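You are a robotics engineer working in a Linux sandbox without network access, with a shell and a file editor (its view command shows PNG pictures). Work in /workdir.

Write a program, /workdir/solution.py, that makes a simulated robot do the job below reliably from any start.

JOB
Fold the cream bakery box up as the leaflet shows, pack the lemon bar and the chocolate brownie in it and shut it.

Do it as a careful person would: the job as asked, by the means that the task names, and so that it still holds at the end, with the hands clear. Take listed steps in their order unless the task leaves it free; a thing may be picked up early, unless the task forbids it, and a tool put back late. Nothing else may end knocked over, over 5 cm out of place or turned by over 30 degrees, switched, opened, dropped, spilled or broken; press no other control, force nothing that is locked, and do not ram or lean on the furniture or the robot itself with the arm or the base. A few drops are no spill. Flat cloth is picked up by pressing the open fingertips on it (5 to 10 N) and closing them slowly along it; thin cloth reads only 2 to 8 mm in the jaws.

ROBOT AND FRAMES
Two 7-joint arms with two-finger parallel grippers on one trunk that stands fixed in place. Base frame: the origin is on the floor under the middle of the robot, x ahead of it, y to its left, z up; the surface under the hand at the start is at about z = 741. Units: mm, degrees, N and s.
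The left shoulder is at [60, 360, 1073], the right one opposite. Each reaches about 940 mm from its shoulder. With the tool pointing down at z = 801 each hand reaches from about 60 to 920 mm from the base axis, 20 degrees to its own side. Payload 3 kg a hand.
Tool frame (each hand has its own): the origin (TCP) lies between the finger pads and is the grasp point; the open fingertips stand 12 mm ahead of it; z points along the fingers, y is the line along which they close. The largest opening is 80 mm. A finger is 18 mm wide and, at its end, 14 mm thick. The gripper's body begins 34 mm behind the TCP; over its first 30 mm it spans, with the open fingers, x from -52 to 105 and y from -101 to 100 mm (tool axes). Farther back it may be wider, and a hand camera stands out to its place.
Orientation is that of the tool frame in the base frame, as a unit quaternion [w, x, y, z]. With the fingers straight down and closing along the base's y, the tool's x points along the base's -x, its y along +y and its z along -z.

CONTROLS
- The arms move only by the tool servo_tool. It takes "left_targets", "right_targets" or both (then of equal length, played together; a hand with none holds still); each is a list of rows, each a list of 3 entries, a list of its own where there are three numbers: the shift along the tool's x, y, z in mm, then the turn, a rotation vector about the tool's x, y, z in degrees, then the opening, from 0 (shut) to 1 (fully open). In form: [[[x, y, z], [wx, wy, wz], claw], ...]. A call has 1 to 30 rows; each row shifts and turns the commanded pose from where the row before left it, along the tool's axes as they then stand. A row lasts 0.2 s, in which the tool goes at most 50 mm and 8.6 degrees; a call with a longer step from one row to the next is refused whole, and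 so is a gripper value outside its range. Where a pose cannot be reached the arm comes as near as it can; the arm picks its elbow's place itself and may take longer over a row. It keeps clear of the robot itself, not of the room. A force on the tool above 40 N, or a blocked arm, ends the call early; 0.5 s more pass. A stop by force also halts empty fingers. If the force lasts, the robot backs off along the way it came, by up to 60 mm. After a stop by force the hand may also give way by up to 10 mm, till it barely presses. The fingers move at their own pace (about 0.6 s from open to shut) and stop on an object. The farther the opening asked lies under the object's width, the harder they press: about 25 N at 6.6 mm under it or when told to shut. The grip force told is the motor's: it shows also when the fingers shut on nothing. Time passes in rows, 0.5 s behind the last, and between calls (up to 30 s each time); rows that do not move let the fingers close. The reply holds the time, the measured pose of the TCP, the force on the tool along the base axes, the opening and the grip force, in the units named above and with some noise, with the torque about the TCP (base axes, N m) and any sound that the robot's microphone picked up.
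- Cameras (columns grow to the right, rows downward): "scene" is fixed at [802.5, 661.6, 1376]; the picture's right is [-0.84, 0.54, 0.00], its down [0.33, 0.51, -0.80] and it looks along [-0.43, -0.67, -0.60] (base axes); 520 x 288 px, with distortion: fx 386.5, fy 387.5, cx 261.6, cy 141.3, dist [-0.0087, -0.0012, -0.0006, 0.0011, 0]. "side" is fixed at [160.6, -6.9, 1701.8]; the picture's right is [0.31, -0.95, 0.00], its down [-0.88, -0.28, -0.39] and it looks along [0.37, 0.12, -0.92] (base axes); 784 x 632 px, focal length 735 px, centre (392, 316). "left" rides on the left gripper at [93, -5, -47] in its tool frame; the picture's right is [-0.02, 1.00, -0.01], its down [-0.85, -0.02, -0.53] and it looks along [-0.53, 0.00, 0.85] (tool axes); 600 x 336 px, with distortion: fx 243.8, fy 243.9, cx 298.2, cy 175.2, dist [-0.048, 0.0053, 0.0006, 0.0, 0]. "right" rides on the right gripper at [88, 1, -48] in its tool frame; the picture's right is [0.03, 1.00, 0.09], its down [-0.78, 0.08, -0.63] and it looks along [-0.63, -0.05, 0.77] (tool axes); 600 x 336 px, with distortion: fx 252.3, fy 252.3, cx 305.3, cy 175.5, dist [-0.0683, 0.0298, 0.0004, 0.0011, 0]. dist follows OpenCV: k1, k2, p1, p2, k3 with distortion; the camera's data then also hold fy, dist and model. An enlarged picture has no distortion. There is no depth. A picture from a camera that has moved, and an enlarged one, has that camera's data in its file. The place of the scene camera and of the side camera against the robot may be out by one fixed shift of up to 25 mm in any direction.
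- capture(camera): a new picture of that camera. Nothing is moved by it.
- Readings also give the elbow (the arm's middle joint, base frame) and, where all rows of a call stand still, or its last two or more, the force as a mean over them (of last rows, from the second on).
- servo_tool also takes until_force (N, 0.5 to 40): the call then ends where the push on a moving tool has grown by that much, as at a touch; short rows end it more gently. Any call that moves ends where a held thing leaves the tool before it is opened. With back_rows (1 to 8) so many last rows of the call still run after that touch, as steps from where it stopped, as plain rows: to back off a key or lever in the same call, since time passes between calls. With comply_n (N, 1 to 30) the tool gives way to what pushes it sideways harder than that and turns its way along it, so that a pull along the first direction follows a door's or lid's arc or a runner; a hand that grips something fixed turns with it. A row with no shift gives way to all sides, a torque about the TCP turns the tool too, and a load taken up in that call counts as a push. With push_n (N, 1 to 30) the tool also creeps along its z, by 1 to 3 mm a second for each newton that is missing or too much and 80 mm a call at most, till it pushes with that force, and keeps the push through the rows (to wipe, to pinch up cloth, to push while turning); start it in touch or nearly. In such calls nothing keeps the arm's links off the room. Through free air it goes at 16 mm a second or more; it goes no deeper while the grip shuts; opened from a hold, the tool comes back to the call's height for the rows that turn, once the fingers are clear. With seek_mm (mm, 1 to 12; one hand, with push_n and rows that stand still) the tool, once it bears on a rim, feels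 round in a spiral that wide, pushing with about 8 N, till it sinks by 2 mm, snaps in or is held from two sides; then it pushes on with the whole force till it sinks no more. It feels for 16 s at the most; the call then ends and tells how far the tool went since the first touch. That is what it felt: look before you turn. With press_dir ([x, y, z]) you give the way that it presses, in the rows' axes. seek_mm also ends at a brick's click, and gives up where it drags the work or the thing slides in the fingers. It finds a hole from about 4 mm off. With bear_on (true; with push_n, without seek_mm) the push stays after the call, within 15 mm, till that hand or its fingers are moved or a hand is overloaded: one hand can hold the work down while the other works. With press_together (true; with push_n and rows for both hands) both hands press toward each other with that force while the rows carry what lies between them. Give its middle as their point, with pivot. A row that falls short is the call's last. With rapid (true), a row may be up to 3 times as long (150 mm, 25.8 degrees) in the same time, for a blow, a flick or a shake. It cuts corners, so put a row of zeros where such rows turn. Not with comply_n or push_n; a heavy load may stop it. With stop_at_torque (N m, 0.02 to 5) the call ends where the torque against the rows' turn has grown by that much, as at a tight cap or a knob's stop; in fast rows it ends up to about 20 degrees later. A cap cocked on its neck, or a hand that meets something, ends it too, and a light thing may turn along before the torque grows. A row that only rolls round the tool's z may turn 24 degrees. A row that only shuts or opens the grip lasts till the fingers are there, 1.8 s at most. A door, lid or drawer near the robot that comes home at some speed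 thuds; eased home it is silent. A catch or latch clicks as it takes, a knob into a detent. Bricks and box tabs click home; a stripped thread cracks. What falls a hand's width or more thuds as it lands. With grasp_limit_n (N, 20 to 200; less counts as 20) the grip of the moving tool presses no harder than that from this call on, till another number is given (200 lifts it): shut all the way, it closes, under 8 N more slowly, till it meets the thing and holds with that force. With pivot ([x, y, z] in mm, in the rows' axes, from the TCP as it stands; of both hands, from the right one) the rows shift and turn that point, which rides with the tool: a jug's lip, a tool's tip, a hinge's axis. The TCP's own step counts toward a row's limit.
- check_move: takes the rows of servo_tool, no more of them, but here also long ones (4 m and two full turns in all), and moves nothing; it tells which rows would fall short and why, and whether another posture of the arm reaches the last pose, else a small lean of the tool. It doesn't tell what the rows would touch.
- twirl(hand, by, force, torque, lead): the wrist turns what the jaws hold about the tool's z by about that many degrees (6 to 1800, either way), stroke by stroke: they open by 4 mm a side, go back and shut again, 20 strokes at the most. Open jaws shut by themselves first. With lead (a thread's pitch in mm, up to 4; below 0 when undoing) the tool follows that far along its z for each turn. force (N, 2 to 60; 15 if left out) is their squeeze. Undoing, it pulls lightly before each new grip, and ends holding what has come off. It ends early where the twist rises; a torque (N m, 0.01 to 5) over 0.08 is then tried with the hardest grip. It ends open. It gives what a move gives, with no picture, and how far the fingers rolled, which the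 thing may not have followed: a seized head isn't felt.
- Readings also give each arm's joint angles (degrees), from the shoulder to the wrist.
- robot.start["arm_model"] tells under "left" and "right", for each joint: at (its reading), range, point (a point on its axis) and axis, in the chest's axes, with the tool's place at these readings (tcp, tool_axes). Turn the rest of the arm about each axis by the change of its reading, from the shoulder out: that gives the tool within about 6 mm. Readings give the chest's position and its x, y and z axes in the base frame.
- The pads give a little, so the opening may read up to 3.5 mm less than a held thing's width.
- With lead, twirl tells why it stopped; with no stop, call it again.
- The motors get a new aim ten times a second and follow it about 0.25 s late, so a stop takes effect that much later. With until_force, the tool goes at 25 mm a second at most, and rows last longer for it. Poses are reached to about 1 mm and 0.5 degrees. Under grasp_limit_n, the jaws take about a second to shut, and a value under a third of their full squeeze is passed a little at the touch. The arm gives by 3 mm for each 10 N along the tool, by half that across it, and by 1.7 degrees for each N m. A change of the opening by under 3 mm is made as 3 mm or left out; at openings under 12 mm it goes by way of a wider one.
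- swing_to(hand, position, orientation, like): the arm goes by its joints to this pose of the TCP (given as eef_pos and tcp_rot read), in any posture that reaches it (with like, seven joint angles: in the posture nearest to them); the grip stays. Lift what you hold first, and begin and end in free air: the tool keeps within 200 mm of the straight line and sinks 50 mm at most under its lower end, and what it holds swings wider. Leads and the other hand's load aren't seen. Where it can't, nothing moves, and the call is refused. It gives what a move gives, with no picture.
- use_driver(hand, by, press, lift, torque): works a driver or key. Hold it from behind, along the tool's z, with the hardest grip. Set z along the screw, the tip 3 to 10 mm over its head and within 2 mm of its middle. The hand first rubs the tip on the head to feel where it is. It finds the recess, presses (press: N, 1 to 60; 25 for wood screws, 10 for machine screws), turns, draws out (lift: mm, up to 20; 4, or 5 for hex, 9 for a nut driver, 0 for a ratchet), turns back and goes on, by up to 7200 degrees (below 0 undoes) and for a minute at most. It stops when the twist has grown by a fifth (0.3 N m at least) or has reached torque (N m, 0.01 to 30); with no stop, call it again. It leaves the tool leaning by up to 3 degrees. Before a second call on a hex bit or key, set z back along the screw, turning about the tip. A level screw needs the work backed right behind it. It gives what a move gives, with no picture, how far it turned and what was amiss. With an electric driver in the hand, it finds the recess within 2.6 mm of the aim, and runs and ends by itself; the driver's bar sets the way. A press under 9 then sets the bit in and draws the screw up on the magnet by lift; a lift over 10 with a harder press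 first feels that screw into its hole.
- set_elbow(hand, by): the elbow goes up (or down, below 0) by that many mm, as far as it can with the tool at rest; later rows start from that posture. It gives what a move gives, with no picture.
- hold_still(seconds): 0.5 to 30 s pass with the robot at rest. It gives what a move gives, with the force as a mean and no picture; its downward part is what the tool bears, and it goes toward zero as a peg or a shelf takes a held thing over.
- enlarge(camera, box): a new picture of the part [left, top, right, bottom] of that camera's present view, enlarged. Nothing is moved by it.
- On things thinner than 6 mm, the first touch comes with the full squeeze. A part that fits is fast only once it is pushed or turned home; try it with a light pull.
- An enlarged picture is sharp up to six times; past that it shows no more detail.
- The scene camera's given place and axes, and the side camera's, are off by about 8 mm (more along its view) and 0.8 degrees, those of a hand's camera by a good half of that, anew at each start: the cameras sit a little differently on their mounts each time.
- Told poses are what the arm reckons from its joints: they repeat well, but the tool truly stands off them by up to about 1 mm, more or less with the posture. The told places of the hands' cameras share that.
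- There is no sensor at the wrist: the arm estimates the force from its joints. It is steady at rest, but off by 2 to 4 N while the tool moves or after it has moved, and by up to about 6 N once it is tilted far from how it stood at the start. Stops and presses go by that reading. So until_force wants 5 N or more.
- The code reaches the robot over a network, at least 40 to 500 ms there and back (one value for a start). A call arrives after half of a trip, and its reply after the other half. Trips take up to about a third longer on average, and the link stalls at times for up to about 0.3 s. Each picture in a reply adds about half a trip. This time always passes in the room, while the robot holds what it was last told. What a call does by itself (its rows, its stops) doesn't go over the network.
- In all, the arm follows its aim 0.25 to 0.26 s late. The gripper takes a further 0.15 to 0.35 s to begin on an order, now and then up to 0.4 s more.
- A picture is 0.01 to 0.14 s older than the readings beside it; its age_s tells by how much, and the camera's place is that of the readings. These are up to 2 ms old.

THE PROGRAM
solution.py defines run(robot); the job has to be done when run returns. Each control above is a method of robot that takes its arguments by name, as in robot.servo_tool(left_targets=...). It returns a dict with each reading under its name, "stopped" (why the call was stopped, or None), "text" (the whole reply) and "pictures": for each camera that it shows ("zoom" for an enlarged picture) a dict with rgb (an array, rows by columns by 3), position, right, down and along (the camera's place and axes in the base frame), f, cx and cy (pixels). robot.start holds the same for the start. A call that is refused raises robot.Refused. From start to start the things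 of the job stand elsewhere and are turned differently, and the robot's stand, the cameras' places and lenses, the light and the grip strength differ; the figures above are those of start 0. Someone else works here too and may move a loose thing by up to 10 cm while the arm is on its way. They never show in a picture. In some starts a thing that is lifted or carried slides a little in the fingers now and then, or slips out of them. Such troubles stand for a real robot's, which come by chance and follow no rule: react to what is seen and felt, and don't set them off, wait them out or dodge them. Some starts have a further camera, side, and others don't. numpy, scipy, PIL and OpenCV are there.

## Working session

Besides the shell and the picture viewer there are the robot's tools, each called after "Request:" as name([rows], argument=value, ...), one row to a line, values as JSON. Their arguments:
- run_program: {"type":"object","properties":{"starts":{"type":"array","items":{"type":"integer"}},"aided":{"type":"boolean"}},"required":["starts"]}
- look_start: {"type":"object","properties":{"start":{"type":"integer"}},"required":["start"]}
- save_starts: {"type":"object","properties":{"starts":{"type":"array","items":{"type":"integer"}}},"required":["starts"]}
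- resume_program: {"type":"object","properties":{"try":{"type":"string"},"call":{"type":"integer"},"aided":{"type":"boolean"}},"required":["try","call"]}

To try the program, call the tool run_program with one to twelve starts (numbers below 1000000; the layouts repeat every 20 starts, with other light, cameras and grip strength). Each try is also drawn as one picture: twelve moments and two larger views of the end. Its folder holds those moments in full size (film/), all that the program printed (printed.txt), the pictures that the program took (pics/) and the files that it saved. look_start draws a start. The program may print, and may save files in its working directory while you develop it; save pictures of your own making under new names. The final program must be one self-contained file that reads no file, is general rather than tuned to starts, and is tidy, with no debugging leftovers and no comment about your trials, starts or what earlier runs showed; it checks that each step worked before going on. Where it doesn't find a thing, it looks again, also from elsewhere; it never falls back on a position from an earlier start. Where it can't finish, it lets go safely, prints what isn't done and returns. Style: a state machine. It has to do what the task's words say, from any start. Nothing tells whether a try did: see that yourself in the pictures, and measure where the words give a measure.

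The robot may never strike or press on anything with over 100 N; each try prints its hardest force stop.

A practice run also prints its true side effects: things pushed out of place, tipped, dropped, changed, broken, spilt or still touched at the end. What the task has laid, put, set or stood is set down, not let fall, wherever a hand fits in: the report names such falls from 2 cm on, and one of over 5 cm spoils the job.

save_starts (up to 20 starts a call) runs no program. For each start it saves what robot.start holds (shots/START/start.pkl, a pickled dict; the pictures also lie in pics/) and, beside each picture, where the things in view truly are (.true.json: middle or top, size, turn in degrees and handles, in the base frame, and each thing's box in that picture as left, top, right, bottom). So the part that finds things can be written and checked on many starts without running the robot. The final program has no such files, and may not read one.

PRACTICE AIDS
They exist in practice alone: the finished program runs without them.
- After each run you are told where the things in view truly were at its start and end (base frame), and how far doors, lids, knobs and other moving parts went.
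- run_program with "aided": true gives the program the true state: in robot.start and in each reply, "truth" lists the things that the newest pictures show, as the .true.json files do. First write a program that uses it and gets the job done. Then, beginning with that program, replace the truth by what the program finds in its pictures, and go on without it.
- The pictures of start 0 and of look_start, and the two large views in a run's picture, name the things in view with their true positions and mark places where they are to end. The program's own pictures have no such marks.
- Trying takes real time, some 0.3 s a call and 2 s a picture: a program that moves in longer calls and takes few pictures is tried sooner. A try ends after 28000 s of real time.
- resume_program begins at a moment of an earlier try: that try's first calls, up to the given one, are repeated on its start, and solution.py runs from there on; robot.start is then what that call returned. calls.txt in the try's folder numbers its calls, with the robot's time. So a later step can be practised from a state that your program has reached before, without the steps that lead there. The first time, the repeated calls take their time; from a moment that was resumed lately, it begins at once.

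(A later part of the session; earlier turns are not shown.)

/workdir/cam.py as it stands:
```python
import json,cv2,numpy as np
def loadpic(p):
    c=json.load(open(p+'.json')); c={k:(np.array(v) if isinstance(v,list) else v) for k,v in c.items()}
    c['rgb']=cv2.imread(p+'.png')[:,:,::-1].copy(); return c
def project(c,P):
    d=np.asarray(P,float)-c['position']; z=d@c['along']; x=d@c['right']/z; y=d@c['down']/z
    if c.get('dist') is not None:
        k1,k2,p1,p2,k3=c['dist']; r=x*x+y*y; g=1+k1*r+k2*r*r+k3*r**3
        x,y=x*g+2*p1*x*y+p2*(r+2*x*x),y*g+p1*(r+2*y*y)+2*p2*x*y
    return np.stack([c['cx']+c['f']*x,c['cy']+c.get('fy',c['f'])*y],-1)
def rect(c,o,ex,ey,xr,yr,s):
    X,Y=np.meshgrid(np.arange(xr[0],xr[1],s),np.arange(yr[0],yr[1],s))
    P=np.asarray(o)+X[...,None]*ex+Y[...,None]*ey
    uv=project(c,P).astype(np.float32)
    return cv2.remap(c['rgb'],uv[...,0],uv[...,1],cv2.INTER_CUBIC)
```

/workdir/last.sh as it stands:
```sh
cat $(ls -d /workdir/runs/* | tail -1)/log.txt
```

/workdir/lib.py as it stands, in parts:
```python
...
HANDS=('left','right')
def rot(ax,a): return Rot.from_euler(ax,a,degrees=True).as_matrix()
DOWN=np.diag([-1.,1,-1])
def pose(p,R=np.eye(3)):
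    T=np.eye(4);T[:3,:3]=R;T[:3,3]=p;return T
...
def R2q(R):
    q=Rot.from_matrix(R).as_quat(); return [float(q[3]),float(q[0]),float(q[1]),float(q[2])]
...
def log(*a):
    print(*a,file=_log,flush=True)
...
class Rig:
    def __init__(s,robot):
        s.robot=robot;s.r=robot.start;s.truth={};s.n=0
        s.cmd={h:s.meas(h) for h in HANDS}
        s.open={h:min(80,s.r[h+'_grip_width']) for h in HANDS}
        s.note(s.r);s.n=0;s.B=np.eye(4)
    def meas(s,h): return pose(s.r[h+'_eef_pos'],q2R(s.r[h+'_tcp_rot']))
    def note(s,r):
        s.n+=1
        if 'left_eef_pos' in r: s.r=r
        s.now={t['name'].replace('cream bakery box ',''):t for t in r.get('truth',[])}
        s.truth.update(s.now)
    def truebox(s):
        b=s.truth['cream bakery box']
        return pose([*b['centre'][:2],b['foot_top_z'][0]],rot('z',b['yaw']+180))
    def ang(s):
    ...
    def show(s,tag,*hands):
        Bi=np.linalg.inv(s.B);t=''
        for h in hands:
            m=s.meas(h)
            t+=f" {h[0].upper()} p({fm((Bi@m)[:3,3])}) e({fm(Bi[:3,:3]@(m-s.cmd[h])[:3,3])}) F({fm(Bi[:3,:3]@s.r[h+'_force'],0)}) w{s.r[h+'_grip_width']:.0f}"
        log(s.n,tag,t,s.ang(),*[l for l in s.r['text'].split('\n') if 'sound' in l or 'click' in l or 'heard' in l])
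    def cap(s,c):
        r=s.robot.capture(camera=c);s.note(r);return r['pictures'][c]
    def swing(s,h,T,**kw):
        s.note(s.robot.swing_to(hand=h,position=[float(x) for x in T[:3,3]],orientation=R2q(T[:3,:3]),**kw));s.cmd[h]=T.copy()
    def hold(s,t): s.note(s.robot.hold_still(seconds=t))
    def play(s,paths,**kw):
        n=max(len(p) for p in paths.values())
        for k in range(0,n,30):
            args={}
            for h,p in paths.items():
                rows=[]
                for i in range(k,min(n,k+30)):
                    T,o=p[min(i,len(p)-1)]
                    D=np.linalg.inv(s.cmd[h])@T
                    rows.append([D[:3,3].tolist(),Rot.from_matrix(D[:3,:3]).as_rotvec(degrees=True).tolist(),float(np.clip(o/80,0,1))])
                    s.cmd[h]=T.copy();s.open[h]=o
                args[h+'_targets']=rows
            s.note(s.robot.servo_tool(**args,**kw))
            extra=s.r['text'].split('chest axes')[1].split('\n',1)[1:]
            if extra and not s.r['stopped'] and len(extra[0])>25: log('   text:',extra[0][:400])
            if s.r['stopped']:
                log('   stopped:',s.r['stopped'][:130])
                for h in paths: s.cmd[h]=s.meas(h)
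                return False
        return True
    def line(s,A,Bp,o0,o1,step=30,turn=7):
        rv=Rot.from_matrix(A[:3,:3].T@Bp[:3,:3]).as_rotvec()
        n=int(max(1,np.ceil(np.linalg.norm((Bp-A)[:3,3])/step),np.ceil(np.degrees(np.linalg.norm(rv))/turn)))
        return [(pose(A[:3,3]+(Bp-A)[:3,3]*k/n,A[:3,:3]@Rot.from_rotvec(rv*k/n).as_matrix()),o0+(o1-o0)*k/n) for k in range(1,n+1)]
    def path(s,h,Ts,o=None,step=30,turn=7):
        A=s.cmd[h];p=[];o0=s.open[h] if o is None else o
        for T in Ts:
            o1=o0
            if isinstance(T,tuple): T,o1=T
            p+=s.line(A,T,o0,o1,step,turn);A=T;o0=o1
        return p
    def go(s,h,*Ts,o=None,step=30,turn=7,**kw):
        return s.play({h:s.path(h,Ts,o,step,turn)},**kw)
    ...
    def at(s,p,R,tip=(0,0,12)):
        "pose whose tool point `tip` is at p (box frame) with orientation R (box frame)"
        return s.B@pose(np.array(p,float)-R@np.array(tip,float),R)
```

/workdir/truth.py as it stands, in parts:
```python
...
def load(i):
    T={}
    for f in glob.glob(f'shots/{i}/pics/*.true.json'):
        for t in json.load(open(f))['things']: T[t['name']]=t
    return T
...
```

Request:
run_program(starts=[15], aided=true)

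```text
start 15: the program ran to its end; ended at 49 s after 28 calls; force stops 0; side effects: bake box lid is still touched; picture: runs/010_start15/film.png
truly, at the start (base frame, mm): cream bakery box middle [450.0, -79.0, 733.0], turned 180.0 degrees; lemon bar middle [476.0, 185.0, 755.0], turned -126.0 degrees; cream bakery box inside top [450.0, -81.0, 734.0], turned 180.0 degrees; chocolate brownie middle [375.0, 212.0, 755.0], turned -85.0 degrees; serving board middle [424.0, 183.0, 736.0], turned -105.0 degrees; cream bakery box left lid wing middle [543.0, -273.0, 733.0], turned to 0.0 degrees (shut 90.0, open 0.0); cream bakery box left back ear middle [552.0, -177.0, 733.0], turned to 0.0 degrees (shut 90.0, open 0.0); cream bakery box inner wall middle [450.0, 69.0, 733.0], turned to 0.0 degrees (shut 90.0, open 0.0); cream bakery box lid middle [449.0, -270.0, 733.0], turned to 0.0 degrees (shut 90.0, open 0.0); cream bakery box back wall middle [449.0, -177.0, 733.0], turned to -0.0 degrees (shut 90.0, open 0.0); cream bakery box wall top middle [450.0, 44.0, 733.0], turned to -0.0 degrees (shut 90.0, open 0.0); cream bakery box lid flap middle [449.0, -359.0, 733.0], turned to 0.0 degrees (shut 90.0, open 0.0); cream bakery box left side middle [553.0, -79.0, 733.0], turned to 0.0 degrees (shut 90.0, open 0.0); cream bakery box left front ear middle [553.0, 21.0, 733.0], turned to -0.0 degrees (shut 90.0, open 0.0); cream bakery box front wall middle [450.0, 19.0, 733.0], turned to -0.0 degrees (shut 90.0, open 0.0); cream bakery box right lid wing middle [356.0, -273.0, 733.0], turned to 0.0 degrees (shut 90.0, open 0.0)
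truly, at the end (base frame, mm): cream bakery box middle [451.0, -79.0, 733.0], turned 180.0 degrees; lemon bar middle [476.0, 185.0, 755.0], turned -126.0 degrees; cream bakery box inside top [451.0, -81.0, 734.0], turned 180.0 degrees; chocolate brownie middle [375.0, 212.0, 755.0], turned -85.0 degrees; cream bakery box lid middle [451.0, -270.0, 733.0], turned to 0.0 degrees (shut 90.0, open 0.0); cream bakery box back wall middle [451.0, -177.0, 733.0], turned to -0.0 degrees (shut 90.0, open 0.0); cream bakery box lid flap middle [451.0, -353.0, 745.0], turned to 47.6 degrees (shut 90.0, open 0.0); cream bakery box left lid wing middle [544.0, -273.0, 733.0], turned to 0.1 degrees (shut 90.0, open 0.0); cream bakery box right lid wing middle [358.0, -273.0, 733.0], turned to 0.1 degrees (shut 90.0, open 0.0); cream bakery box left back ear middle [554.0, -177.0, 733.0], turned to 0.0 degrees (shut 90.0, open 0.0); cream bakery box right back ear middle [348.0, -176.0, 733.0], turned to 0.0 degrees (shut 90.0, open 0.0); cream bakery box left side middle [554.0, -79.0, 733.0], turned to 0.0 degrees (shut 90.0, open 0.0); cream bakery box right side middle [348.0, -79.0, 733.0], turned to 0.0 degrees (shut 90.0, open 0.0); cream bakery box front wall middle [451.0, 19.0, 733.0], turned to 0.0 degrees (shut 90.0, open 0.0); cream bakery box left front ear middle [554.0, 21.0, 733.0], turned to 0.0 degrees (shut 90.0, open 0.0); cream bakery box right front ear middle [348.0, 22.0, 733.0], turned to 0.0 degrees (shut 90.0, open 0.0)
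truly, parts that move: cream bakery box left lid wing turns from 90 (shut) to 0 (open) degrees: 0 at the start, 0 to 0.1 on the way, 0.1 at the end; cream bakery box left back ear turns from 90 (shut) to 0 (open) degrees: 0 at the start, 0 to 0 on the way, 0 at the end; cream bakery box inner wall turns from 90 (shut) to 0 (open) degrees: 0 at the start, 0 to 0 on the way, 0 at the end; cream bakery box lid turns from 90 (shut) to 0 (open) degrees: 0 at the start, 0 to 0 on the way, 0 at the end; cream bakery box back wall turns from 90 (shut) to 0 (open) degrees: -0 at the start, -0 to -0 on the way, -0 at the end; cream bakery box wall top turns from 90 (shut) to 0 (open) degrees: -0 at the start, -0 to -0 on the way, -0 at the end; cream bakery box lid flap turns from 90 (shut) to 0 (open) degrees: 0 at the start, 0 to 95.5 on the way, 47.6 at the end; cream bakery box left side turns from 90 (shut) to 0 (open) degrees: 0 at the start, 0 to 0 on the way, 0 at the end
```

```bash
cd /workdir; ./last.sh
```

```text
3 L press  L p(0.7,-150.6,14.9) e(0.7,-0.6,9.9) F(-2,7,18) w80  box(450,-80,733,0,t0)
[40.4, 57.0, 19.7, 83.7, -24.2, 43.4, -20.6]
[-7.3, 22.2, -1.9, 153.0, 8.6, 4.8, -17.5]
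['cream bakery box', 'lemon bar', 'inside', 'chocolate brownie', 'lid', 'back wall', 'lid flap', 'left lid wing', 'right lid wing', 'left back ear', 'right back ear', 'left side', 'right side', 'front wall', 'left front ear', 'right front ear']
6 down  R p(-0.4,-355.8,13.1) e(-0.4,0.2,0.6) F(-2,-0,-2) w80  box(450,-80,733,0,t0)
7 u  R p(-0.4,-350.7,13.6) e(-0.4,-3.7,1.1) F(-2,-14,2) w78 L p(0.8,-150.6,14.9) e(0.8,-0.6,9.9) F(-2,8,19) w80  box(450,-80,733,0,t0)
8 u  R p(-0.3,-349.3,13.6) e(-0.3,-5.3,1.1) F(-0,-18,-0) w77 L p(0.7,-149.6,14.9) e(0.7,0.4,9.9) F(-1,9,17) w80  box(450,-79,733,0,t0)
9 u  R p(0.3,-347.8,13.7) e(0.3,-5.8,1.2) F(-1,-21,0) w77 L p(1.4,-148.7,14.9) e(1.4,1.3,9.9) F(-1,11,16) w80  box(451,-78,733,0,t0)
10 a4  R p(0.2,-347.6,15.5) e(0.2,-5.7,0.7) F(-1,-20,1) w77 L p(1.4,-148.7,14.9) e(1.4,1.3,9.9) F(-1,12,17) w80 flap=3 box(451,-78,733,0,t0)
11 a8  R p(0.0,-346.9,18.5) e(0.0,-5.2,1.4) F(0,-16,-1) w77 L p(1.4,-148.7,14.9) e(1.4,1.3,9.9) F(-1,12,17) w80 flap=8 box(451,-78,733,0,t0)
12 a12  R p(0.3,-347.1,20.0) e(0.3,-5.8,0.6) F(1,-16,-1) w78 L p(1.4,-148.7,14.9) e(1.4,1.3,9.9) F(-1,12,17) w80 flap=11 box(451,-78,733,0,t0)
13 a16  R p(0.2,-346.1,22.8) e(0.2,-5.4,1.2) F(1,-17,-1) w77 L p(1.4,-148.7,14.9) e(1.4,1.3,9.9) F(-1,11,17) w80 flap=15 box(451,-78,733,0,t0)
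14 a20  R p(0.3,-345.6,25.0) e(0.3,-5.7,1.2) F(-0,-17,1) w77 L p(1.4,-148.7,14.9) e(1.4,1.3,9.9) F(-1,11,16) w80 flap=19 box(451,-78,733,0,t0)
15 a25  R p(0.4,-344.1,28.7) e(0.4,-5.3,2.3) F(-0,-16,2) w78 L p(1.4,-148.7,14.9) e(1.4,1.3,9.9) F(-1,12,16) w80 flap=26 box(451,-78,733,0,t0)
16 a30  R p(0.3,-342.2,31.3) e(0.3,-4.8,2.3) F(1,-16,3) w77 L p(1.4,-148.7,14.9) e(1.4,1.3,9.9) F(-1,11,16) w80 flap=32 box(451,-78,733,0,t0)
17 a36  R p(0.4,-339.6,35.6) e(0.4,-4.1,3.7) F(1,-15,4) w78 L p(1.4,-148.7,14.9) e(1.4,1.3,9.9) F(-1,11,16) w80 flap=41 box(451,-78,733,0,t0)
18 a43  R p(0.6,-336.4,39.0) e(0.6,-3.5,4.0) F(-2,-12,8) w78 L p(1.4,-148.7,14.9) e(1.4,1.3,9.9) F(-1,11,16) w80 flap=50 box(451,-78,733,0,t0)
19 a50  R p(0.7,-332.3,42.1) e(0.7,-2.4,4.3) F(-2,-10,8) w78 L p(1.4,-148.7,14.9) e(1.4,1.3,9.9) F(-1,11,16) w80 flap=58 box(451,-78,733,0,t0)
20 a60  R p(0.6,-327.1,45.1) e(0.6,-2.1,4.0) F(-1,-8,7) w79 L p(1.4,-148.7,14.9) e(1.4,1.3,9.9) F(-1,11,17) w80 flap=69 box(451,-78,733,0,t0)
21 u-268  R p(0.4,-322.4,35.1) e(0.4,-0.4,3.1) F(0,-4,3) w80 flap=81 box(451,-78,733,0,t0)
22 u-262  R p(0.3,-316.7,34.6) e(0.3,-0.7,2.6) F(-2,-4,3) w79 flap=90 box(451,-78,733,0,t0)
23 u-259  R p(0.3,-314.4,34.6) e(0.3,-1.4,2.6) F(-1,-6,3) w79 flap=96 box(451,-78,733,0,t0)
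24 back u-270  R p(-0.4,-324.5,32.7) e(-0.4,-0.5,0.7) F(-1,-3,1) w80 flap=78 box(451,-78,733,0,t0)
25 back u-280  R p(-0.4,-334.4,32.6) e(-0.4,-0.4,0.6) F(-1,-3,-0) w80 flap=62 box(451,-79,733,0,t0)
26 back u-290  R p(-0.7,-344.2,33.2) e(-0.7,-0.2,1.2) F(-1,-1,0) w80 flap=48 box(451,-79,733,0,t0)
27 back u-305  R p(-0.2,-358.6,33.4) e(-0.2,0.4,1.4) F(-2,-2,-1) w80 flap=48 box(451,-79,733,0,t0)
28 wait  R p(-0.3,-358.5,33.4) e(-0.3,0.5,1.4) F(-2,-2,-1) w80 flap=48 box(451,-79,733,0,t0)
```

```bash
cd /workdir
cat > e2.py <<'E'
def run(robot):
    import os;log(os.getcwd(),os.path.exists('/workdir/runs'))
    g=Rig(robot);g.B=g.truebox();g.B[2,3]+=0.7;h='right'
    RL=rot('z',-90)@DOWN;RR=DOWN
    g.go(h,g.at([0,-380,200],RR),o=80)
    g.go('left',g.at([0,-105,200],RL),g.at([0,-105,8],RL),o=80)
    g.go('left',g.at([0,-105,-7],RL),step=1.5)
    tip=(0,54,12)
    R=RR
    g.go(h,g.at([0,-304,100],RR,tip),g.at([0,-304,8],RR,tip))
    g.cap('right')
    g.go(h,g.at([0,-302,0],R,tip),g.at([0,-293,0],R,tip),step=1.5);g.show('down',h)
    def arc(a,r): return g.at([0,-262.5+r-34*np.cos(np.radians(a)),33*np.sin(np.radians(a))],R,tip)
    g.go(h,*[arc(a,4) for a in range(5,66,5)],step=4);g.show(f'a',h)
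    g.go(h,g.at([0,-305,30],R,tip),step=4);g.show(f'back',h)
    g.go(h,g.at([0,-305,1],R,tip),step=4)
    g.go(h,g.at([0,-293,1],R,tip),g.at([0,-280,14],R,tip),g.at([0,-268,18],R,tip),step=2);g.show('80',h)
    g.go(h,g.at([0,-305,18],R,tip),step=4);g.show(f'back',h)
    g.go(h,g.at([0,-295,3],R,tip),g.at([0,-280,13],R,tip),g.at([0,-268,18],R,tip),step=2)
    for v,z in ((-256,20),(-248,20),(-240,20),(-236,14),(-236,8),(-236,4)):
        g.go(h,g.at([0,max(v,-240) if z<20 else v,20],R,tip),g.at([0,v,z],R,tip),step=2);g.show(f'v{v} z{z}',h)
        g.go(h,g.at([0,v,22],R,tip),g.at([0,-295,22],R,tip),step=4);g.show(f'back',h)
    g.hold(30);g.show('wait',h)
    g.hold(30);g.show('wait',h)
E
cat lib.py e2.py > solution.py
```

```text
(no output)
```

Request:
run_program(starts=[15], aided=true)

```text
start 15: the program ran to its end; ended at 163 s after 29 calls; force stops 0; side effects: bake box back is still touched; picture: runs/011_start15/film.png
truly, at the start (base frame, mm): cream bakery box middle [450.0, -79.0, 733.0], turned 180.0 degrees; lemon bar middle [476.0, 185.0, 755.0], turned -126.0 degrees; cream bakery box inside top [450.0, -81.0, 734.0], turned 180.0 degrees; chocolate brownie middle [375.0, 212.0, 755.0], turned -85.0 degrees; serving board middle [424.0, 183.0, 736.0], turned -105.0 degrees; cream bakery box left lid wing middle [543.0, -273.0, 733.0], turned to 0.0 degrees (shut 90.0, open 0.0); cream bakery box left back ear middle [552.0, -177.0, 733.0], turned to 0.0 degrees (shut 90.0, open 0.0); cream bakery box inner wall middle [450.0, 69.0, 733.0], turned to 0.0 degrees (shut 90.0, open 0.0); cream bakery box lid middle [449.0, -270.0, 733.0], turned to 0.0 degrees (shut 90.0, open 0.0); cream bakery box back wall middle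 [449.0, -177.0, 733.0], turned to -0.0 degrees (shut 90.0, open 0.0); cream bakery box wall top middle [450.0, 44.0, 733.0], turned to -0.0 degrees (shut 90.0, open 0.0); cream bakery box lid flap middle [449.0, -359.0, 733.0], turned to 0.0 degrees (shut 90.0, open 0.0); cream bakery box left side middle [553.0, -79.0, 733.0], turned to 0.0 degrees (shut 90.0, open 0.0); cream bakery box left front ear middle [553.0, 21.0, 733.0], turned to -0.0 degrees (shut 90.0, open 0.0); cream bakery box front wall middle [450.0, 19.0, 733.0], turned to -0.0 degrees (shut 90.0, open 0.0); cream bakery box right lid wing middle [356.0, -273.0, 733.0], turned to 0.0 degrees (shut 90.0, open 0.0)
truly, at the end (base frame, mm): cream bakery box middle [452.0, -80.0, 733.0], turned 180.0 degrees; lemon bar middle [476.0, 185.0, 755.0], turned -126.0 degrees; cream bakery box inside top [452.0, -82.0, 734.0], turned 180.0 degrees; chocolate brownie middle [375.0, 212.0, 755.0], turned -85.0 degrees; cream bakery box back wall middle [451.0, -178.0, 733.0], turned to -0.0 degrees (shut 90.0, open 0.0); cream bakery box lid flap middle [451.0, -360.0, 733.0], turned to 0.8 degrees (shut 90.0, open 0.0); cream bakery box lid middle [451.0, -271.0, 733.0], turned to 0.1 degrees (shut 90.0, open 0.0); cream bakery box left back ear middle [554.0, -178.0, 733.0], turned to 0.0 degrees (shut 90.0, open 0.0); cream bakery box right back ear middle [349.0, -177.0, 733.0], turned to 0.0 degrees (shut 90.0, open 0.0); cream bakery box left lid wing middle [545.0, -274.0, 733.0], turned to 0.0 degrees (shut 90.0, open 0.0); cream bakery box right lid wing middle [358.0, -274.0, 733.0], turned to 0.0 degrees (shut 90.0, open 0.0); cream bakery box left side middle [555.0, -80.0, 733.0], turned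 to 0.0 degrees (shut 90.0, open 0.0); cream bakery box right side middle [348.0, -80.0, 733.0], turned to 0.0 degrees (shut 90.0, open 0.0); cream bakery box front wall middle [452.0, 18.0, 733.0], turned to -0.0 degrees (shut 90.0, open 0.0); cream bakery box wall top middle [452.0, 43.0, 733.0], turned to 0.0 degrees (shut 90.0, open 0.0); cream bakery box left front ear middle [555.0, 20.0, 733.0], turned to -0.0 degrees (shut 90.0, open 0.0)
truly, parts that move: cream bakery box left lid wing turns from 90 (shut) to 0 (open) degrees: 0 at the start, 0 to 0 on the way, 0 at the end; cream bakery box left back ear turns from 90 (shut) to 0 (open) degrees: 0 at the start, 0 to 0 on the way, 0 at the end; cream bakery box inner wall turns from 90 (shut) to 0 (open) degrees: 0 at the start, 0 to 0 on the way, 0 at the end; cream bakery box lid turns from 90 (shut) to 0 (open) degrees: 0 at the start, 0 to 0.2 on the way, 0.1 at the end; cream bakery box back wall turns from 90 (shut) to 0 (open) degrees: -0 at the start, -0 to -0 on the way, -0 at the end; cream bakery box wall top turns from 90 (shut) to 0 (open) degrees: -0 at the start, -0 to -0 on the way, 0 at the end; cream bakery box lid flap turns from 90 (shut) to 0 (open) degrees: 0 at the start, 0 to 0.8 on the way, 0.8 at the end; cream bakery box left side turns from 90 (shut) to 0 (open) degrees: 0 at the start, 0 to 0 on the way, 0 at the end
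```

```bash
cd /workdir; ./last.sh
```

```text
/workdir/runs/011_start15 True
6 down  R p(-0.7,-351.0,13.0) e(-0.7,-4.0,1.0) F(-1,-13,0) w78  box(450,-80,733,0,t0)
7 a  R p(-0.6,-326.8,43.0) e(-0.6,0.1,1.1) F(0,-0,-0) w80  box(451,-79,733,0,t0)
8 back  R p(-0.6,-359.2,42.5) e(-0.6,-0.2,0.5) F(-0,-1,1) w80  box(451,-79,733,0,t0)
10 80  R p(-0.7,-322.0,30.7) e(-0.7,-0.0,0.7) F(0,-2,0) w80 flap=1 box(451,-79,733,0,t0)
11 back  R p(-0.4,-358.8,31.5) e(-0.4,0.2,1.5) F(-1,2,-2) w80 flap=1 box(451,-79,733,0,t0)
13 v-256 z20  R p(-0.7,-310.4,33.1) e(-0.7,-0.4,1.1) F(-2,-1,-2) w80 flap=1 box(451,-79,733,0,t0)
14 back  R p(-0.5,-349.1,35.0) e(-0.5,-0.1,1.0) F(-1,-0,-2) w80 flap=1 box(451,-79,733,0,t0)
15 v-248 z20  R p(-0.4,-301.1,32.6) e(-0.4,0.9,0.6) F(-2,-0,0) w80 flap=1 box(451,-79,733,0,t0)
16 back  R p(-0.6,-347.8,34.8) e(-0.6,1.2,0.8) F(-2,1,1) w80 flap=1 box(451,-79,733,0,t0)
17 v-240 z20  R p(-0.6,-292.4,31.4) e(-0.6,1.6,-0.6) F(-0,-1,1) w80 flap=1 box(452,-79,733,0,t0)
18 back  R p(-0.5,-347.0,33.8) e(-0.5,2.0,-0.2) F(-0,-1,0) w80 flap=1 box(452,-79,733,0,t0)
20 v-236 z14  R p(-0.5,-286.6,24.3) e(-0.5,3.4,-1.7) F(-1,-1,1) w80 flap=1 box(452,-79,733,0,t0)
21 back  R p(-0.8,-344.7,32.6) e(-0.8,4.3,-1.4) F(-1,-1,1) w80 flap=1 box(452,-79,733,0,t0)
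23 v-236 z8  R p(-0.5,-285.5,18.1) e(-0.5,4.5,-1.9) F(-1,-1,-0) w80 flap=1 box(452,-80,733,0,t0)
24 back  R p(-0.4,-343.6,31.9) e(-0.4,5.4,-2.1) F(-1,-2,-1) w80 flap=1 box(452,-80,733,0,t0)
26 v-236 z4  R p(-0.7,-283.5,14.7) e(-0.7,6.5,-1.3) F(-3,-4,5) w80 flap=1 box(452,-80,733,0,t0)
27 back  R p(-0.5,-342.0,30.7) e(-0.5,7.0,-3.3) F(-0,-3,1) w80 flap=1 box(452,-80,733,0,t0)
28 wait  R p(-0.5,-341.9,30.7) e(-0.5,7.1,-3.3) F(-0,-3,1) w80 flap=1 box(452,-80,733,0,t0)
29 wait  R p(-0.5,-341.9,30.7) e(-0.5,7.1,-3.3) F(-0,-3,1) w80 flap=1 box(452,-80,733,0,t0)
```

```bash
cd /workdir
python3 - <<'E'
s=open('lib.py').read()
s=s.replace("""                    rows.append([D[:3,3].tolist(),Rot.from_matrix(D[:3,:3]).as_rotvec(degrees=True).tolist(),float(np.clip(o/80,0,1))])
                    s.cmd[h]=T.copy();s.open[h]=o""","""                    d=np.round(D[:3,3],1);w=np.round(Rot.from_matrix(D[:3,:3]).as_rotvec(degrees=True),1)
                    rows.append([d.tolist(),w.tolist(),float(np.clip(o/80,0,1))])
                    s.cmd[h]=s.cmd[h]@pose(d,Rot.from_rotvec(w,degrees=True).as_matrix());s.open[h]=o""")
s=s.replace("""        s.note(s.r);s.n=0;s.B=np.eye(4)
""","""        s.B=np.eye(4);s.n=-1
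        if s.r['time_s']>0:
            import glob
            for f in sorted(glob.glob('/workdir/runs/*/state_%.1f.pkl'%s.r['time_s']))[::-1]:
                st=pickle.load(open(f,'rb'))
                if all(np.allclose(st['pos'][h],s.r[h+'_eef_pos'],atol=1) for h in HANDS):
                    s.cmd,s.open,s.B,s.truth,s.n=st['cmd'],st['open'],st['B'],st['truth'],st['n']-1;log('resumed',f);break
        s.note(s.r)
""")
s=s.replace("""        s.truth.update(s.now)
""","""        s.truth.update(s.now)
        pickle.dump(dict(cmd=s.cmd,open=s.open,B=s.B,truth=s.truth,n=s.n,pos={h:s.r[h+'_eef_pos'] for h in HANDS}),open('state_%.1f.pkl'%s.r['time_s'],'wb'))
""")
s=s.replace("""s.note(s.robot.swing_to(hand=h,position=[float(x) for x in T[:3,3]],orientation=R2q(T[:3,:3]),**kw));s.cmd[h]=T.copy()""","""s.cmd[h]=T.copy();s.note(s.robot.swing_to(hand=h,position=[float(x) for x in T[:3,3]],orientation=R2q(T[:3,:3]),**kw))""")
open('lib.py','w').write(s)
s=open('e2.py').read()
s=s.replace('-105','-132').replace("g.at([0,-293,0],R,tip),step","g.at([0,-291,0],R,tip),step").replace("arc(a,4) for a in range(5,66,5)","arc(a,6) for a in range(3,61,3)")
open('e2.py','w').write(s)
E
cat lib.py e2.py > solution.py
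```

```text
(no output)
```

Request:
run_program(starts=[15], aided=true)

```text
start 15: the program ran to its end; ended at 165 s after 29 calls; force stops 0; side effects: bake box lid is still touched; picture: runs/012_start15/film.png
truly, at the start (base frame, mm): cream bakery box middle [450.0, -79.0, 733.0], turned 180.0 degrees; lemon bar middle [476.0, 185.0, 755.0], turned -126.0 degrees; cream bakery box inside top [450.0, -81.0, 734.0], turned 180.0 degrees; chocolate brownie middle [375.0, 212.0, 755.0], turned -85.0 degrees; serving board middle [424.0, 183.0, 736.0], turned -105.0 degrees; cream bakery box left lid wing middle [543.0, -273.0, 733.0], turned to 0.0 degrees (shut 90.0, open 0.0); cream bakery box left back ear middle [552.0, -177.0, 733.0], turned to 0.0 degrees (shut 90.0, open 0.0); cream bakery box inner wall middle [450.0, 69.0, 733.0], turned to 0.0 degrees (shut 90.0, open 0.0); cream bakery box lid middle [449.0, -270.0, 733.0], turned to 0.0 degrees (shut 90.0, open 0.0); cream bakery box back wall middle [449.0, -177.0, 733.0], turned to -0.0 degrees (shut 90.0, open 0.0); cream bakery box wall top middle [450.0, 44.0, 733.0], turned to -0.0 degrees (shut 90.0, open 0.0); cream bakery box lid flap middle [449.0, -359.0, 733.0], turned to 0.0 degrees (shut 90.0, open 0.0); cream bakery box left side middle [553.0, -79.0, 733.0], turned to 0.0 degrees (shut 90.0, open 0.0); cream bakery box left front ear middle [553.0, 21.0, 733.0], turned to -0.0 degrees (shut 90.0, open 0.0); cream bakery box front wall middle [450.0, 19.0, 733.0], turned to -0.0 degrees (shut 90.0, open 0.0); cream bakery box right lid wing middle [356.0, -273.0, 733.0], turned to 0.0 degrees (shut 90.0, open 0.0)
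truly, at the end (base frame, mm): cream bakery box middle [451.0, -80.0, 733.0], turned 180.0 degrees; lemon bar middle [476.0, 185.0, 755.0], turned -126.0 degrees; cream bakery box inside top [451.0, -82.0, 734.0], turned 180.0 degrees; chocolate brownie middle [375.0, 212.0, 755.0], turned -85.0 degrees; cream bakery box back wall middle [451.0, -179.0, 733.0], turned to -0.0 degrees (shut 90.0, open 0.0); cream bakery box lid middle [451.0, -272.0, 733.0], turned to 0.0 degrees (shut 90.0, open 0.0); cream bakery box lid flap middle [451.0, -341.0, 750.0], turned to 96.4 degrees (shut 90.0, open 0.0); cream bakery box left back ear middle [554.0, -178.0, 733.0], turned to -0.0 degrees (shut 90.0, open 0.0); cream bakery box right back ear middle [348.0, -178.0, 733.0], turned to -0.0 degrees (shut 90.0, open 0.0); cream bakery box left lid wing middle [544.0, -275.0, 733.0], turned to 0.1 degrees (shut 90.0, open 0.0); cream bakery box right lid wing middle [358.0, -274.0, 733.0], turned to 0.1 degrees (shut 90.0, open 0.0); cream bakery box left side middle [554.0, -81.0, 733.0], turned to -0.0 degrees (shut 90.0, open 0.0); cream bakery box right side middle [348.0, -80.0, 733.0], turned to 0.0 degrees (shut 90.0, open 0.0); cream bakery box front wall middle [451.0, 18.0, 733.0], turned to 0.0 degrees (shut 90.0, open 0.0); cream bakery box left front ear middle [554.0, 20.0, 733.0], turned to -0.0 degrees (shut 90.0, open 0.0); cream bakery box right front ear middle [348.0, 20.0, 733.0], turned to 0.0 degrees (shut 90.0, open 0.0)
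truly, parts that move: cream bakery box left lid wing turns from 90 (shut) to 0 (open) degrees: 0 at the start, 0 to 0.1 on the way, 0.1 at the end; cream bakery box left back ear turns from 90 (shut) to 0 (open) degrees: 0 at the start, 0 to 0 on the way, -0 at the end; cream bakery box inner wall turns from 90 (shut) to 0 (open) degrees: 0 at the start, 0 to 0 on the way, 0 at the end; cream bakery box lid turns from 90 (shut) to 0 (open) degrees: 0 at the start, 0 to 0.5 on the way, 0 at the end; cream bakery box back wall turns from 90 (shut) to 0 (open) degrees: -0 at the start, -0.1 to -0 on the way, -0 at the end; cream bakery box wall top turns from 90 (shut) to 0 (open) degrees: -0 at the start, -0 to -0 on the way, -0 at the end; cream bakery box lid flap turns from 90 (shut) to 0 (open) degrees: 0 at the start, 0 to 172 on the way, 96.4 at the end; cream bakery box left side turns from 90 (shut) to 0 (open) degrees: 0 at the start, 0 to 0 on the way, -0 at the end
```

```bash
cd /workdir; ./last.sh
```

```text
/workdir/runs/012_start15 True
6 down  R p(-0.1,-350.6,12.7) e(-0.1,-5.6,0.7) F(-2,-17,1) w77  box(450,-80,733,0,t0)
7 a  R p(0.1,-329.1,44.6) e(0.1,-1.6,4.0) F(-3,-8,8) w79 flap=69 box(451,-79,733,0,t0)
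8 back  R p(0.0,-358.7,42.8) e(0.0,0.3,0.8) F(-2,-1,1) w80 flap=32 box(451,-80,733,0,t0)
10 80  R p(-0.1,-322.6,30.7) e(-0.1,-0.6,0.7) F(-1,-4,-1) w80 flap=83 box(451,-80,733,0,t0)
11 back  R p(-0.2,-358.4,30.4) e(-0.2,0.6,0.4) F(-2,-2,-0) w80 flap=40 box(451,-80,733,0,t0)
13 v-256 z20  R p(-0.6,-311.3,31.7) e(-0.6,-1.3,-0.3) F(-0,-7,-1) w79 flap=113 box(451,-80,733,0,t0)
14 back  R p(-0.6,-348.4,34.8) e(-0.6,0.6,0.8) F(-1,-0,0) w80 flap=57 box(451,-80,733,0,t0)
15 v-248 z20  R p(-0.7,-303.3,31.8) e(-0.7,-1.3,-0.2) F(-2,-6,-1) w79 flap=131 box(451,-80,733,0,t0)
16 back  R p(-0.5,-348.4,34.7) e(-0.5,0.6,0.7) F(-2,-1,-0) w80 flap=68 box(451,-80,733,0,t0)
17 v-240 z20  R p(-0.7,-294.6,32.0) e(-0.7,-0.6,0.0) F(-1,-5,1) w80 flap=144 box(451,-80,733,0,t0)
18 back  R p(-0.6,-348.8,34.3) e(-0.6,0.2,0.3) F(0,-2,-1) w80 flap=77 box(451,-80,733,0,t0)
20 v-236 z14  R p(0.0,-289.2,27.5) e(0.0,0.8,1.5) F(-1,0,1) w80 flap=157 box(451,-80,733,0,t0)
21 back  R p(-0.6,-349.3,34.3) e(-0.6,-0.3,0.3) F(-3,-1,1) w80 flap=86 box(451,-80,733,0,t0)
23 v-236 z8  R p(-0.2,-288.9,21.7) e(-0.2,1.1,1.7) F(-2,1,3) w80 flap=167 box(451,-80,733,0,t0)
24 back  R p(-0.6,-348.4,34.7) e(-0.6,0.6,0.7) F(-2,-3,-2) w80 flap=92 box(451,-80,733,0,t0)
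26 v-236 z4  R p(-0.2,-289.0,18.4) e(-0.2,1.0,2.4) F(-1,0,7) w80 flap=172 box(451,-80,733,0,t0)
27 back  R p(0.0,-349.0,34.0) e(0.0,-0.0,0.0) F(-0,-1,0) w80 flap=96 box(451,-80,733,0,t0)
28 wait  R p(-0.3,-348.9,34.2) e(-0.3,0.1,0.2) F(0,-1,1) w80 flap=96 box(451,-80,733,0,t0)
29 wait  R p(-0.3,-348.9,34.2) e(-0.3,0.1,0.2) F(0,-1,0) w80 flap=96 box(451,-80,733,0,t0)
```

```bash
cd /workdir
python3 - <<'E'
import pickle,cv2,numpy as np,truth
from cam import *
ims=[]
for i in range(20):
    s=pickle.load(open(f'shots/{i}/start.pkl','rb'));z=truth.load(i)['cream bakery box']['foot_top_z'][0]
    c=s['pictures']['side' if i not in(5,11,14) else 'scene']
    im=rect(c,[0,0,z],np.array([0,-1.,0]),np.array([-1.,0,0]),(-500,700),(-1050,-150),3.2)[:,:,::-1].copy()
    for x in range(200,1001,100):
        y=int((1050-x)/3.2);cv2.line(im,(0,y),(375,y),(255,255,0) if x%200==0 else (90,90,0),1)
        if x%200==0: cv2.putText(im,str(x),(345,y-2),0,.4,(0,255,255),1)
    cv2.line(im,(156,0),(156,300),(255,255,0),1)
    cv2.putText(im,str(i),(5,25),0,.8,(0,255,255),2);ims.append(im)
cv2.imwrite('v/a.png',np.vstack([np.hstack(ims[k*5:k*5+5]) for k in range(4)]))
E
```

```text
(no output)
```

View /workdir/v/a.png

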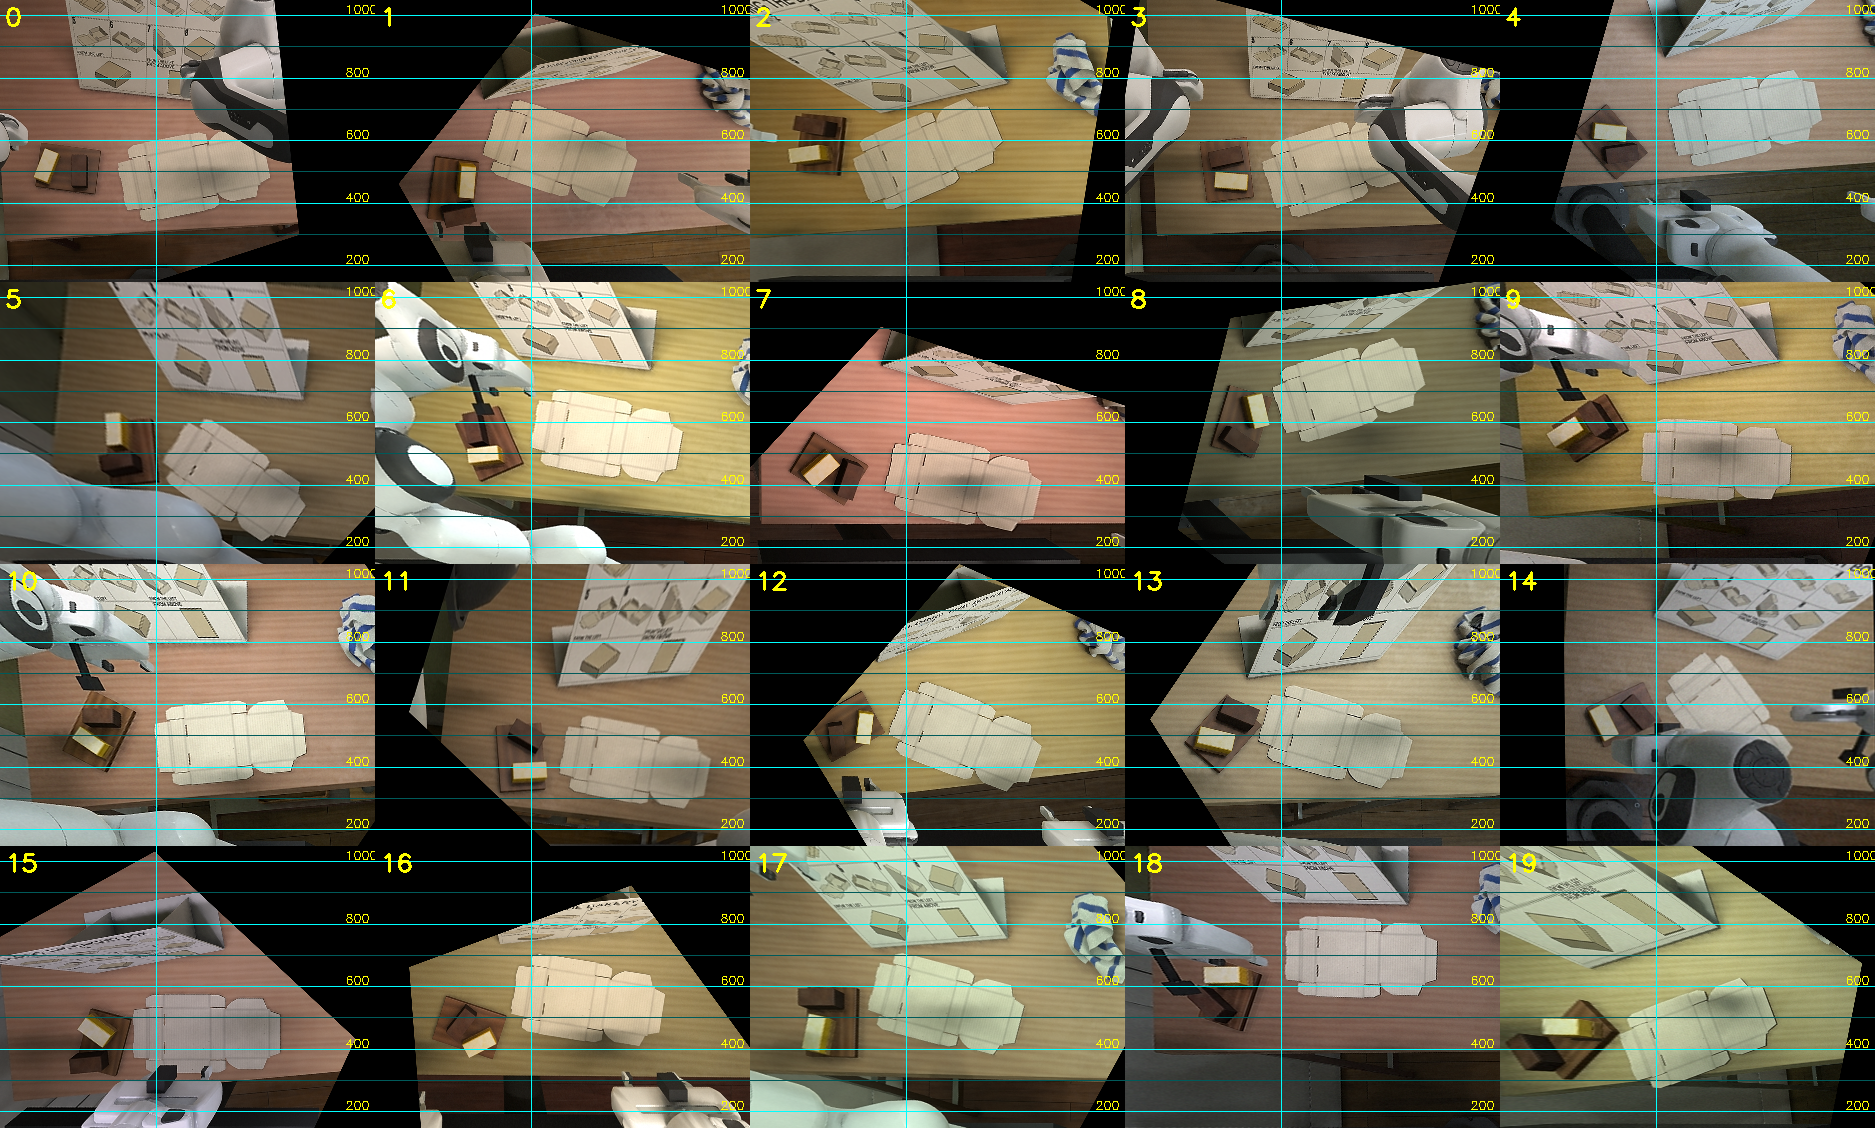

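```bash
cd /workdir
cat > e3.py <<'E'
def run(robot):
    g=Rig(robot);g.B=g.truebox();g.B[2,3]+=0.7;h='right'
    g.cap('scene')
    B0=g.B.copy()
    for sg,mode in ((1,'force'),(-1,'pos')):
        # flap frame: y outward, origin on the hinge
        g.B=B0@pose([sg*81.5,0,0],rot('z',-90*sg))
        R0=rot('z',90*sg)@rot('z',90)@DOWN
        k=np.sign(R0[1,1])   # tool y sign that points outward
        def P(phi,w,d,press): return g.at([0,-d-14,3-press],rot('x',phi)@R0,(0,-k*(w/2+14),12))
        d=27;w=76
        g.go(h,P(0,w,d,-100),P(0,w,d,-5),o=w)
        g.go(h,P(0,w,d,11),step=1.5);g.show('press',h);log(Rot.from_matrix(g.B[:3,:3].T@g.meas(h)[:3,:3]@R0.T).as_rotvec(degrees=True))
        g.cap('right')
        w=70
        g.go(h,P(0,w,d,11),o=0 if mode=='force' else w-5,grasp_limit_n=20);g.hold(0.5);g.show('squeeze',h);log(g.r['right_gripper_force'])
        for phi in (3,6,9,12,15,18,21,24,27,30):
            th=np.arcsin((d+14)/43*np.sin(np.radians(phi)))
            w=(d+14)*np.cos(np.radians(phi))+43*np.cos(th)-14
            g.go(h,P(phi,w,d,11),o=0 if mode=='force' else w-5,turn=1.5);g.show(f'phi{phi} w{w:.0f} gf{g.r["right_gripper_force"]}',h)
        g.go(h,P(phi,w,d,-3),o=80);g.go(h,P(0,w,d,-100));g.show('rel',h)
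        B0=g.truebox();B0[2,3]+=.7
E
cat lib.py e3.py > solution.py
```

```text
(no output)
```

Request:
run_program(starts=[15], aided=true)

```text
start 15: the program ran to its end; ended at 51 s after 35 calls; force stops 1, the hardest at 51 N; side effects: none; picture: runs/013_start15/film.png
truly, at the start (base frame, mm): cream bakery box middle [450.0, -79.0, 733.0], turned 180.0 degrees; lemon bar middle [476.0, 185.0, 755.0], turned -126.0 degrees; cream bakery box inside top [450.0, -81.0, 734.0], turned 180.0 degrees; chocolate brownie middle [375.0, 212.0, 755.0], turned -85.0 degrees; serving board middle [424.0, 183.0, 736.0], turned -105.0 degrees; cream bakery box left lid wing middle [543.0, -273.0, 733.0], turned to 0.0 degrees (shut 90.0, open 0.0); cream bakery box left back ear middle [552.0, -177.0, 733.0], turned to 0.0 degrees (shut 90.0, open 0.0); cream bakery box inner wall middle [450.0, 69.0, 733.0], turned to 0.0 degrees (shut 90.0, open 0.0); cream bakery box lid middle [449.0, -270.0, 733.0], turned to 0.0 degrees (shut 90.0, open 0.0); cream bakery box back wall middle [449.0, -177.0, 733.0], turned to -0.0 degrees (shut 90.0, open 0.0); cream bakery box wall top middle [450.0, 44.0, 733.0], turned to -0.0 degrees (shut 90.0, open 0.0); cream bakery box lid flap middle [449.0, -359.0, 733.0], turned to 0.0 degrees (shut 90.0, open 0.0); cream bakery box left side middle [553.0, -79.0, 733.0], turned to 0.0 degrees (shut 90.0, open 0.0); cream bakery box left front ear middle [553.0, 21.0, 733.0], turned to -0.0 degrees (shut 90.0, open 0.0); cream bakery box front wall middle [450.0, 19.0, 733.0], turned to -0.0 degrees (shut 90.0, open 0.0); cream bakery box right lid wing middle [356.0, -273.0, 733.0], turned to 0.0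 degrees (shut 90.0, open 0.0)
truly, at the end (base frame, mm): cream bakery box middle [484.0, -77.0, 733.0], turned 179.0 degrees; lemon bar middle [476.0, 185.0, 755.0], turned -126.0 degrees; cream bakery box inside top [484.0, -78.0, 734.0], turned 179.0 degrees; chocolate brownie middle [375.0, 212.0, 755.0], turned -85.0 degrees; cream bakery box right side middle [380.0, -74.0, 733.0], turned to 0.5 degrees (shut 90.0, open 0.0); cream bakery box right back ear middle [379.0, -172.0, 733.0], turned to 0.1 degrees (shut 90.0, open 0.0); cream bakery box right front ear middle [383.0, 26.0, 733.0], turned to 0.0 degrees (shut 90.0, open 0.0); cream bakery box back wall middle [481.0, -175.0, 733.0], turned to -0.0 degrees (shut 90.0, open 0.0); cream bakery box front wall middle [486.0, 22.0, 733.0], turned to 0.0 degrees (shut 90.0, open 0.0); cream bakery box wall top middle [486.0, 47.0, 733.0], turned to -0.0 degrees (shut 90.0, open 0.0); cream bakery box inner wall middle [487.0, 71.0, 733.0], turned to -0.0 degrees (shut 90.0, open 0.0); cream bakery box right lid wing middle [386.0, -269.0, 733.0], turned to 0.0 degrees (shut 90.0, open 0.0); cream bakery box left side middle [587.0, -79.0, 733.0], turned to 0.1 degrees (shut 90.0, open 0.0); cream bakery box lid middle [479.0, -268.0, 733.0], turned to 0.0 degrees (shut 90.0, open 0.0); cream bakery box left back ear middle [584.0, -176.0, 733.0], turned to 0.1 degrees (shut 90.0, open 0.0); cream bakery box left front ear middle [589.0, 21.0, 733.0], turned to 0.0 degrees (shut 90.0, open 0.0)
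truly, parts that move: cream bakery box left lid wing turns from 90 (shut) to 0 (open) degrees: 0 at the start, 0 to 0 on the way, 0 at the end; cream bakery box left back ear turns from 90 (shut) to 0 (open) degrees: 0 at the start, 0 to 0.1 on the way, 0.1 at the end; cream bakery box inner wall turns from 90 (shut) to 0 (open) degrees: 0 at the start, 0 to 0 on the way, -0 at the end; cream bakery box lid turns from 90 (shut) to 0 (open) degrees: 0 at the start, 0 to 0 on the way, 0 at the end; cream bakery box back wall turns from 90 (shut) to 0 (open) degrees: -0 at the start, -0 to -0 on the way, -0 at the end; cream bakery box wall top turns from 90 (shut) to 0 (open) degrees: -0 at the start, -0 to -0 on the way, -0 at the end; cream bakery box lid flap turns from 90 (shut) to 0 (open) degrees: 0 at the start, 0 to 0 on the way, 0 at the end; cream bakery box left side turns from 90 (shut) to 0 (open) degrees: 0 at the start, 0 to 9.6 on the way, 0.1 at the end
```

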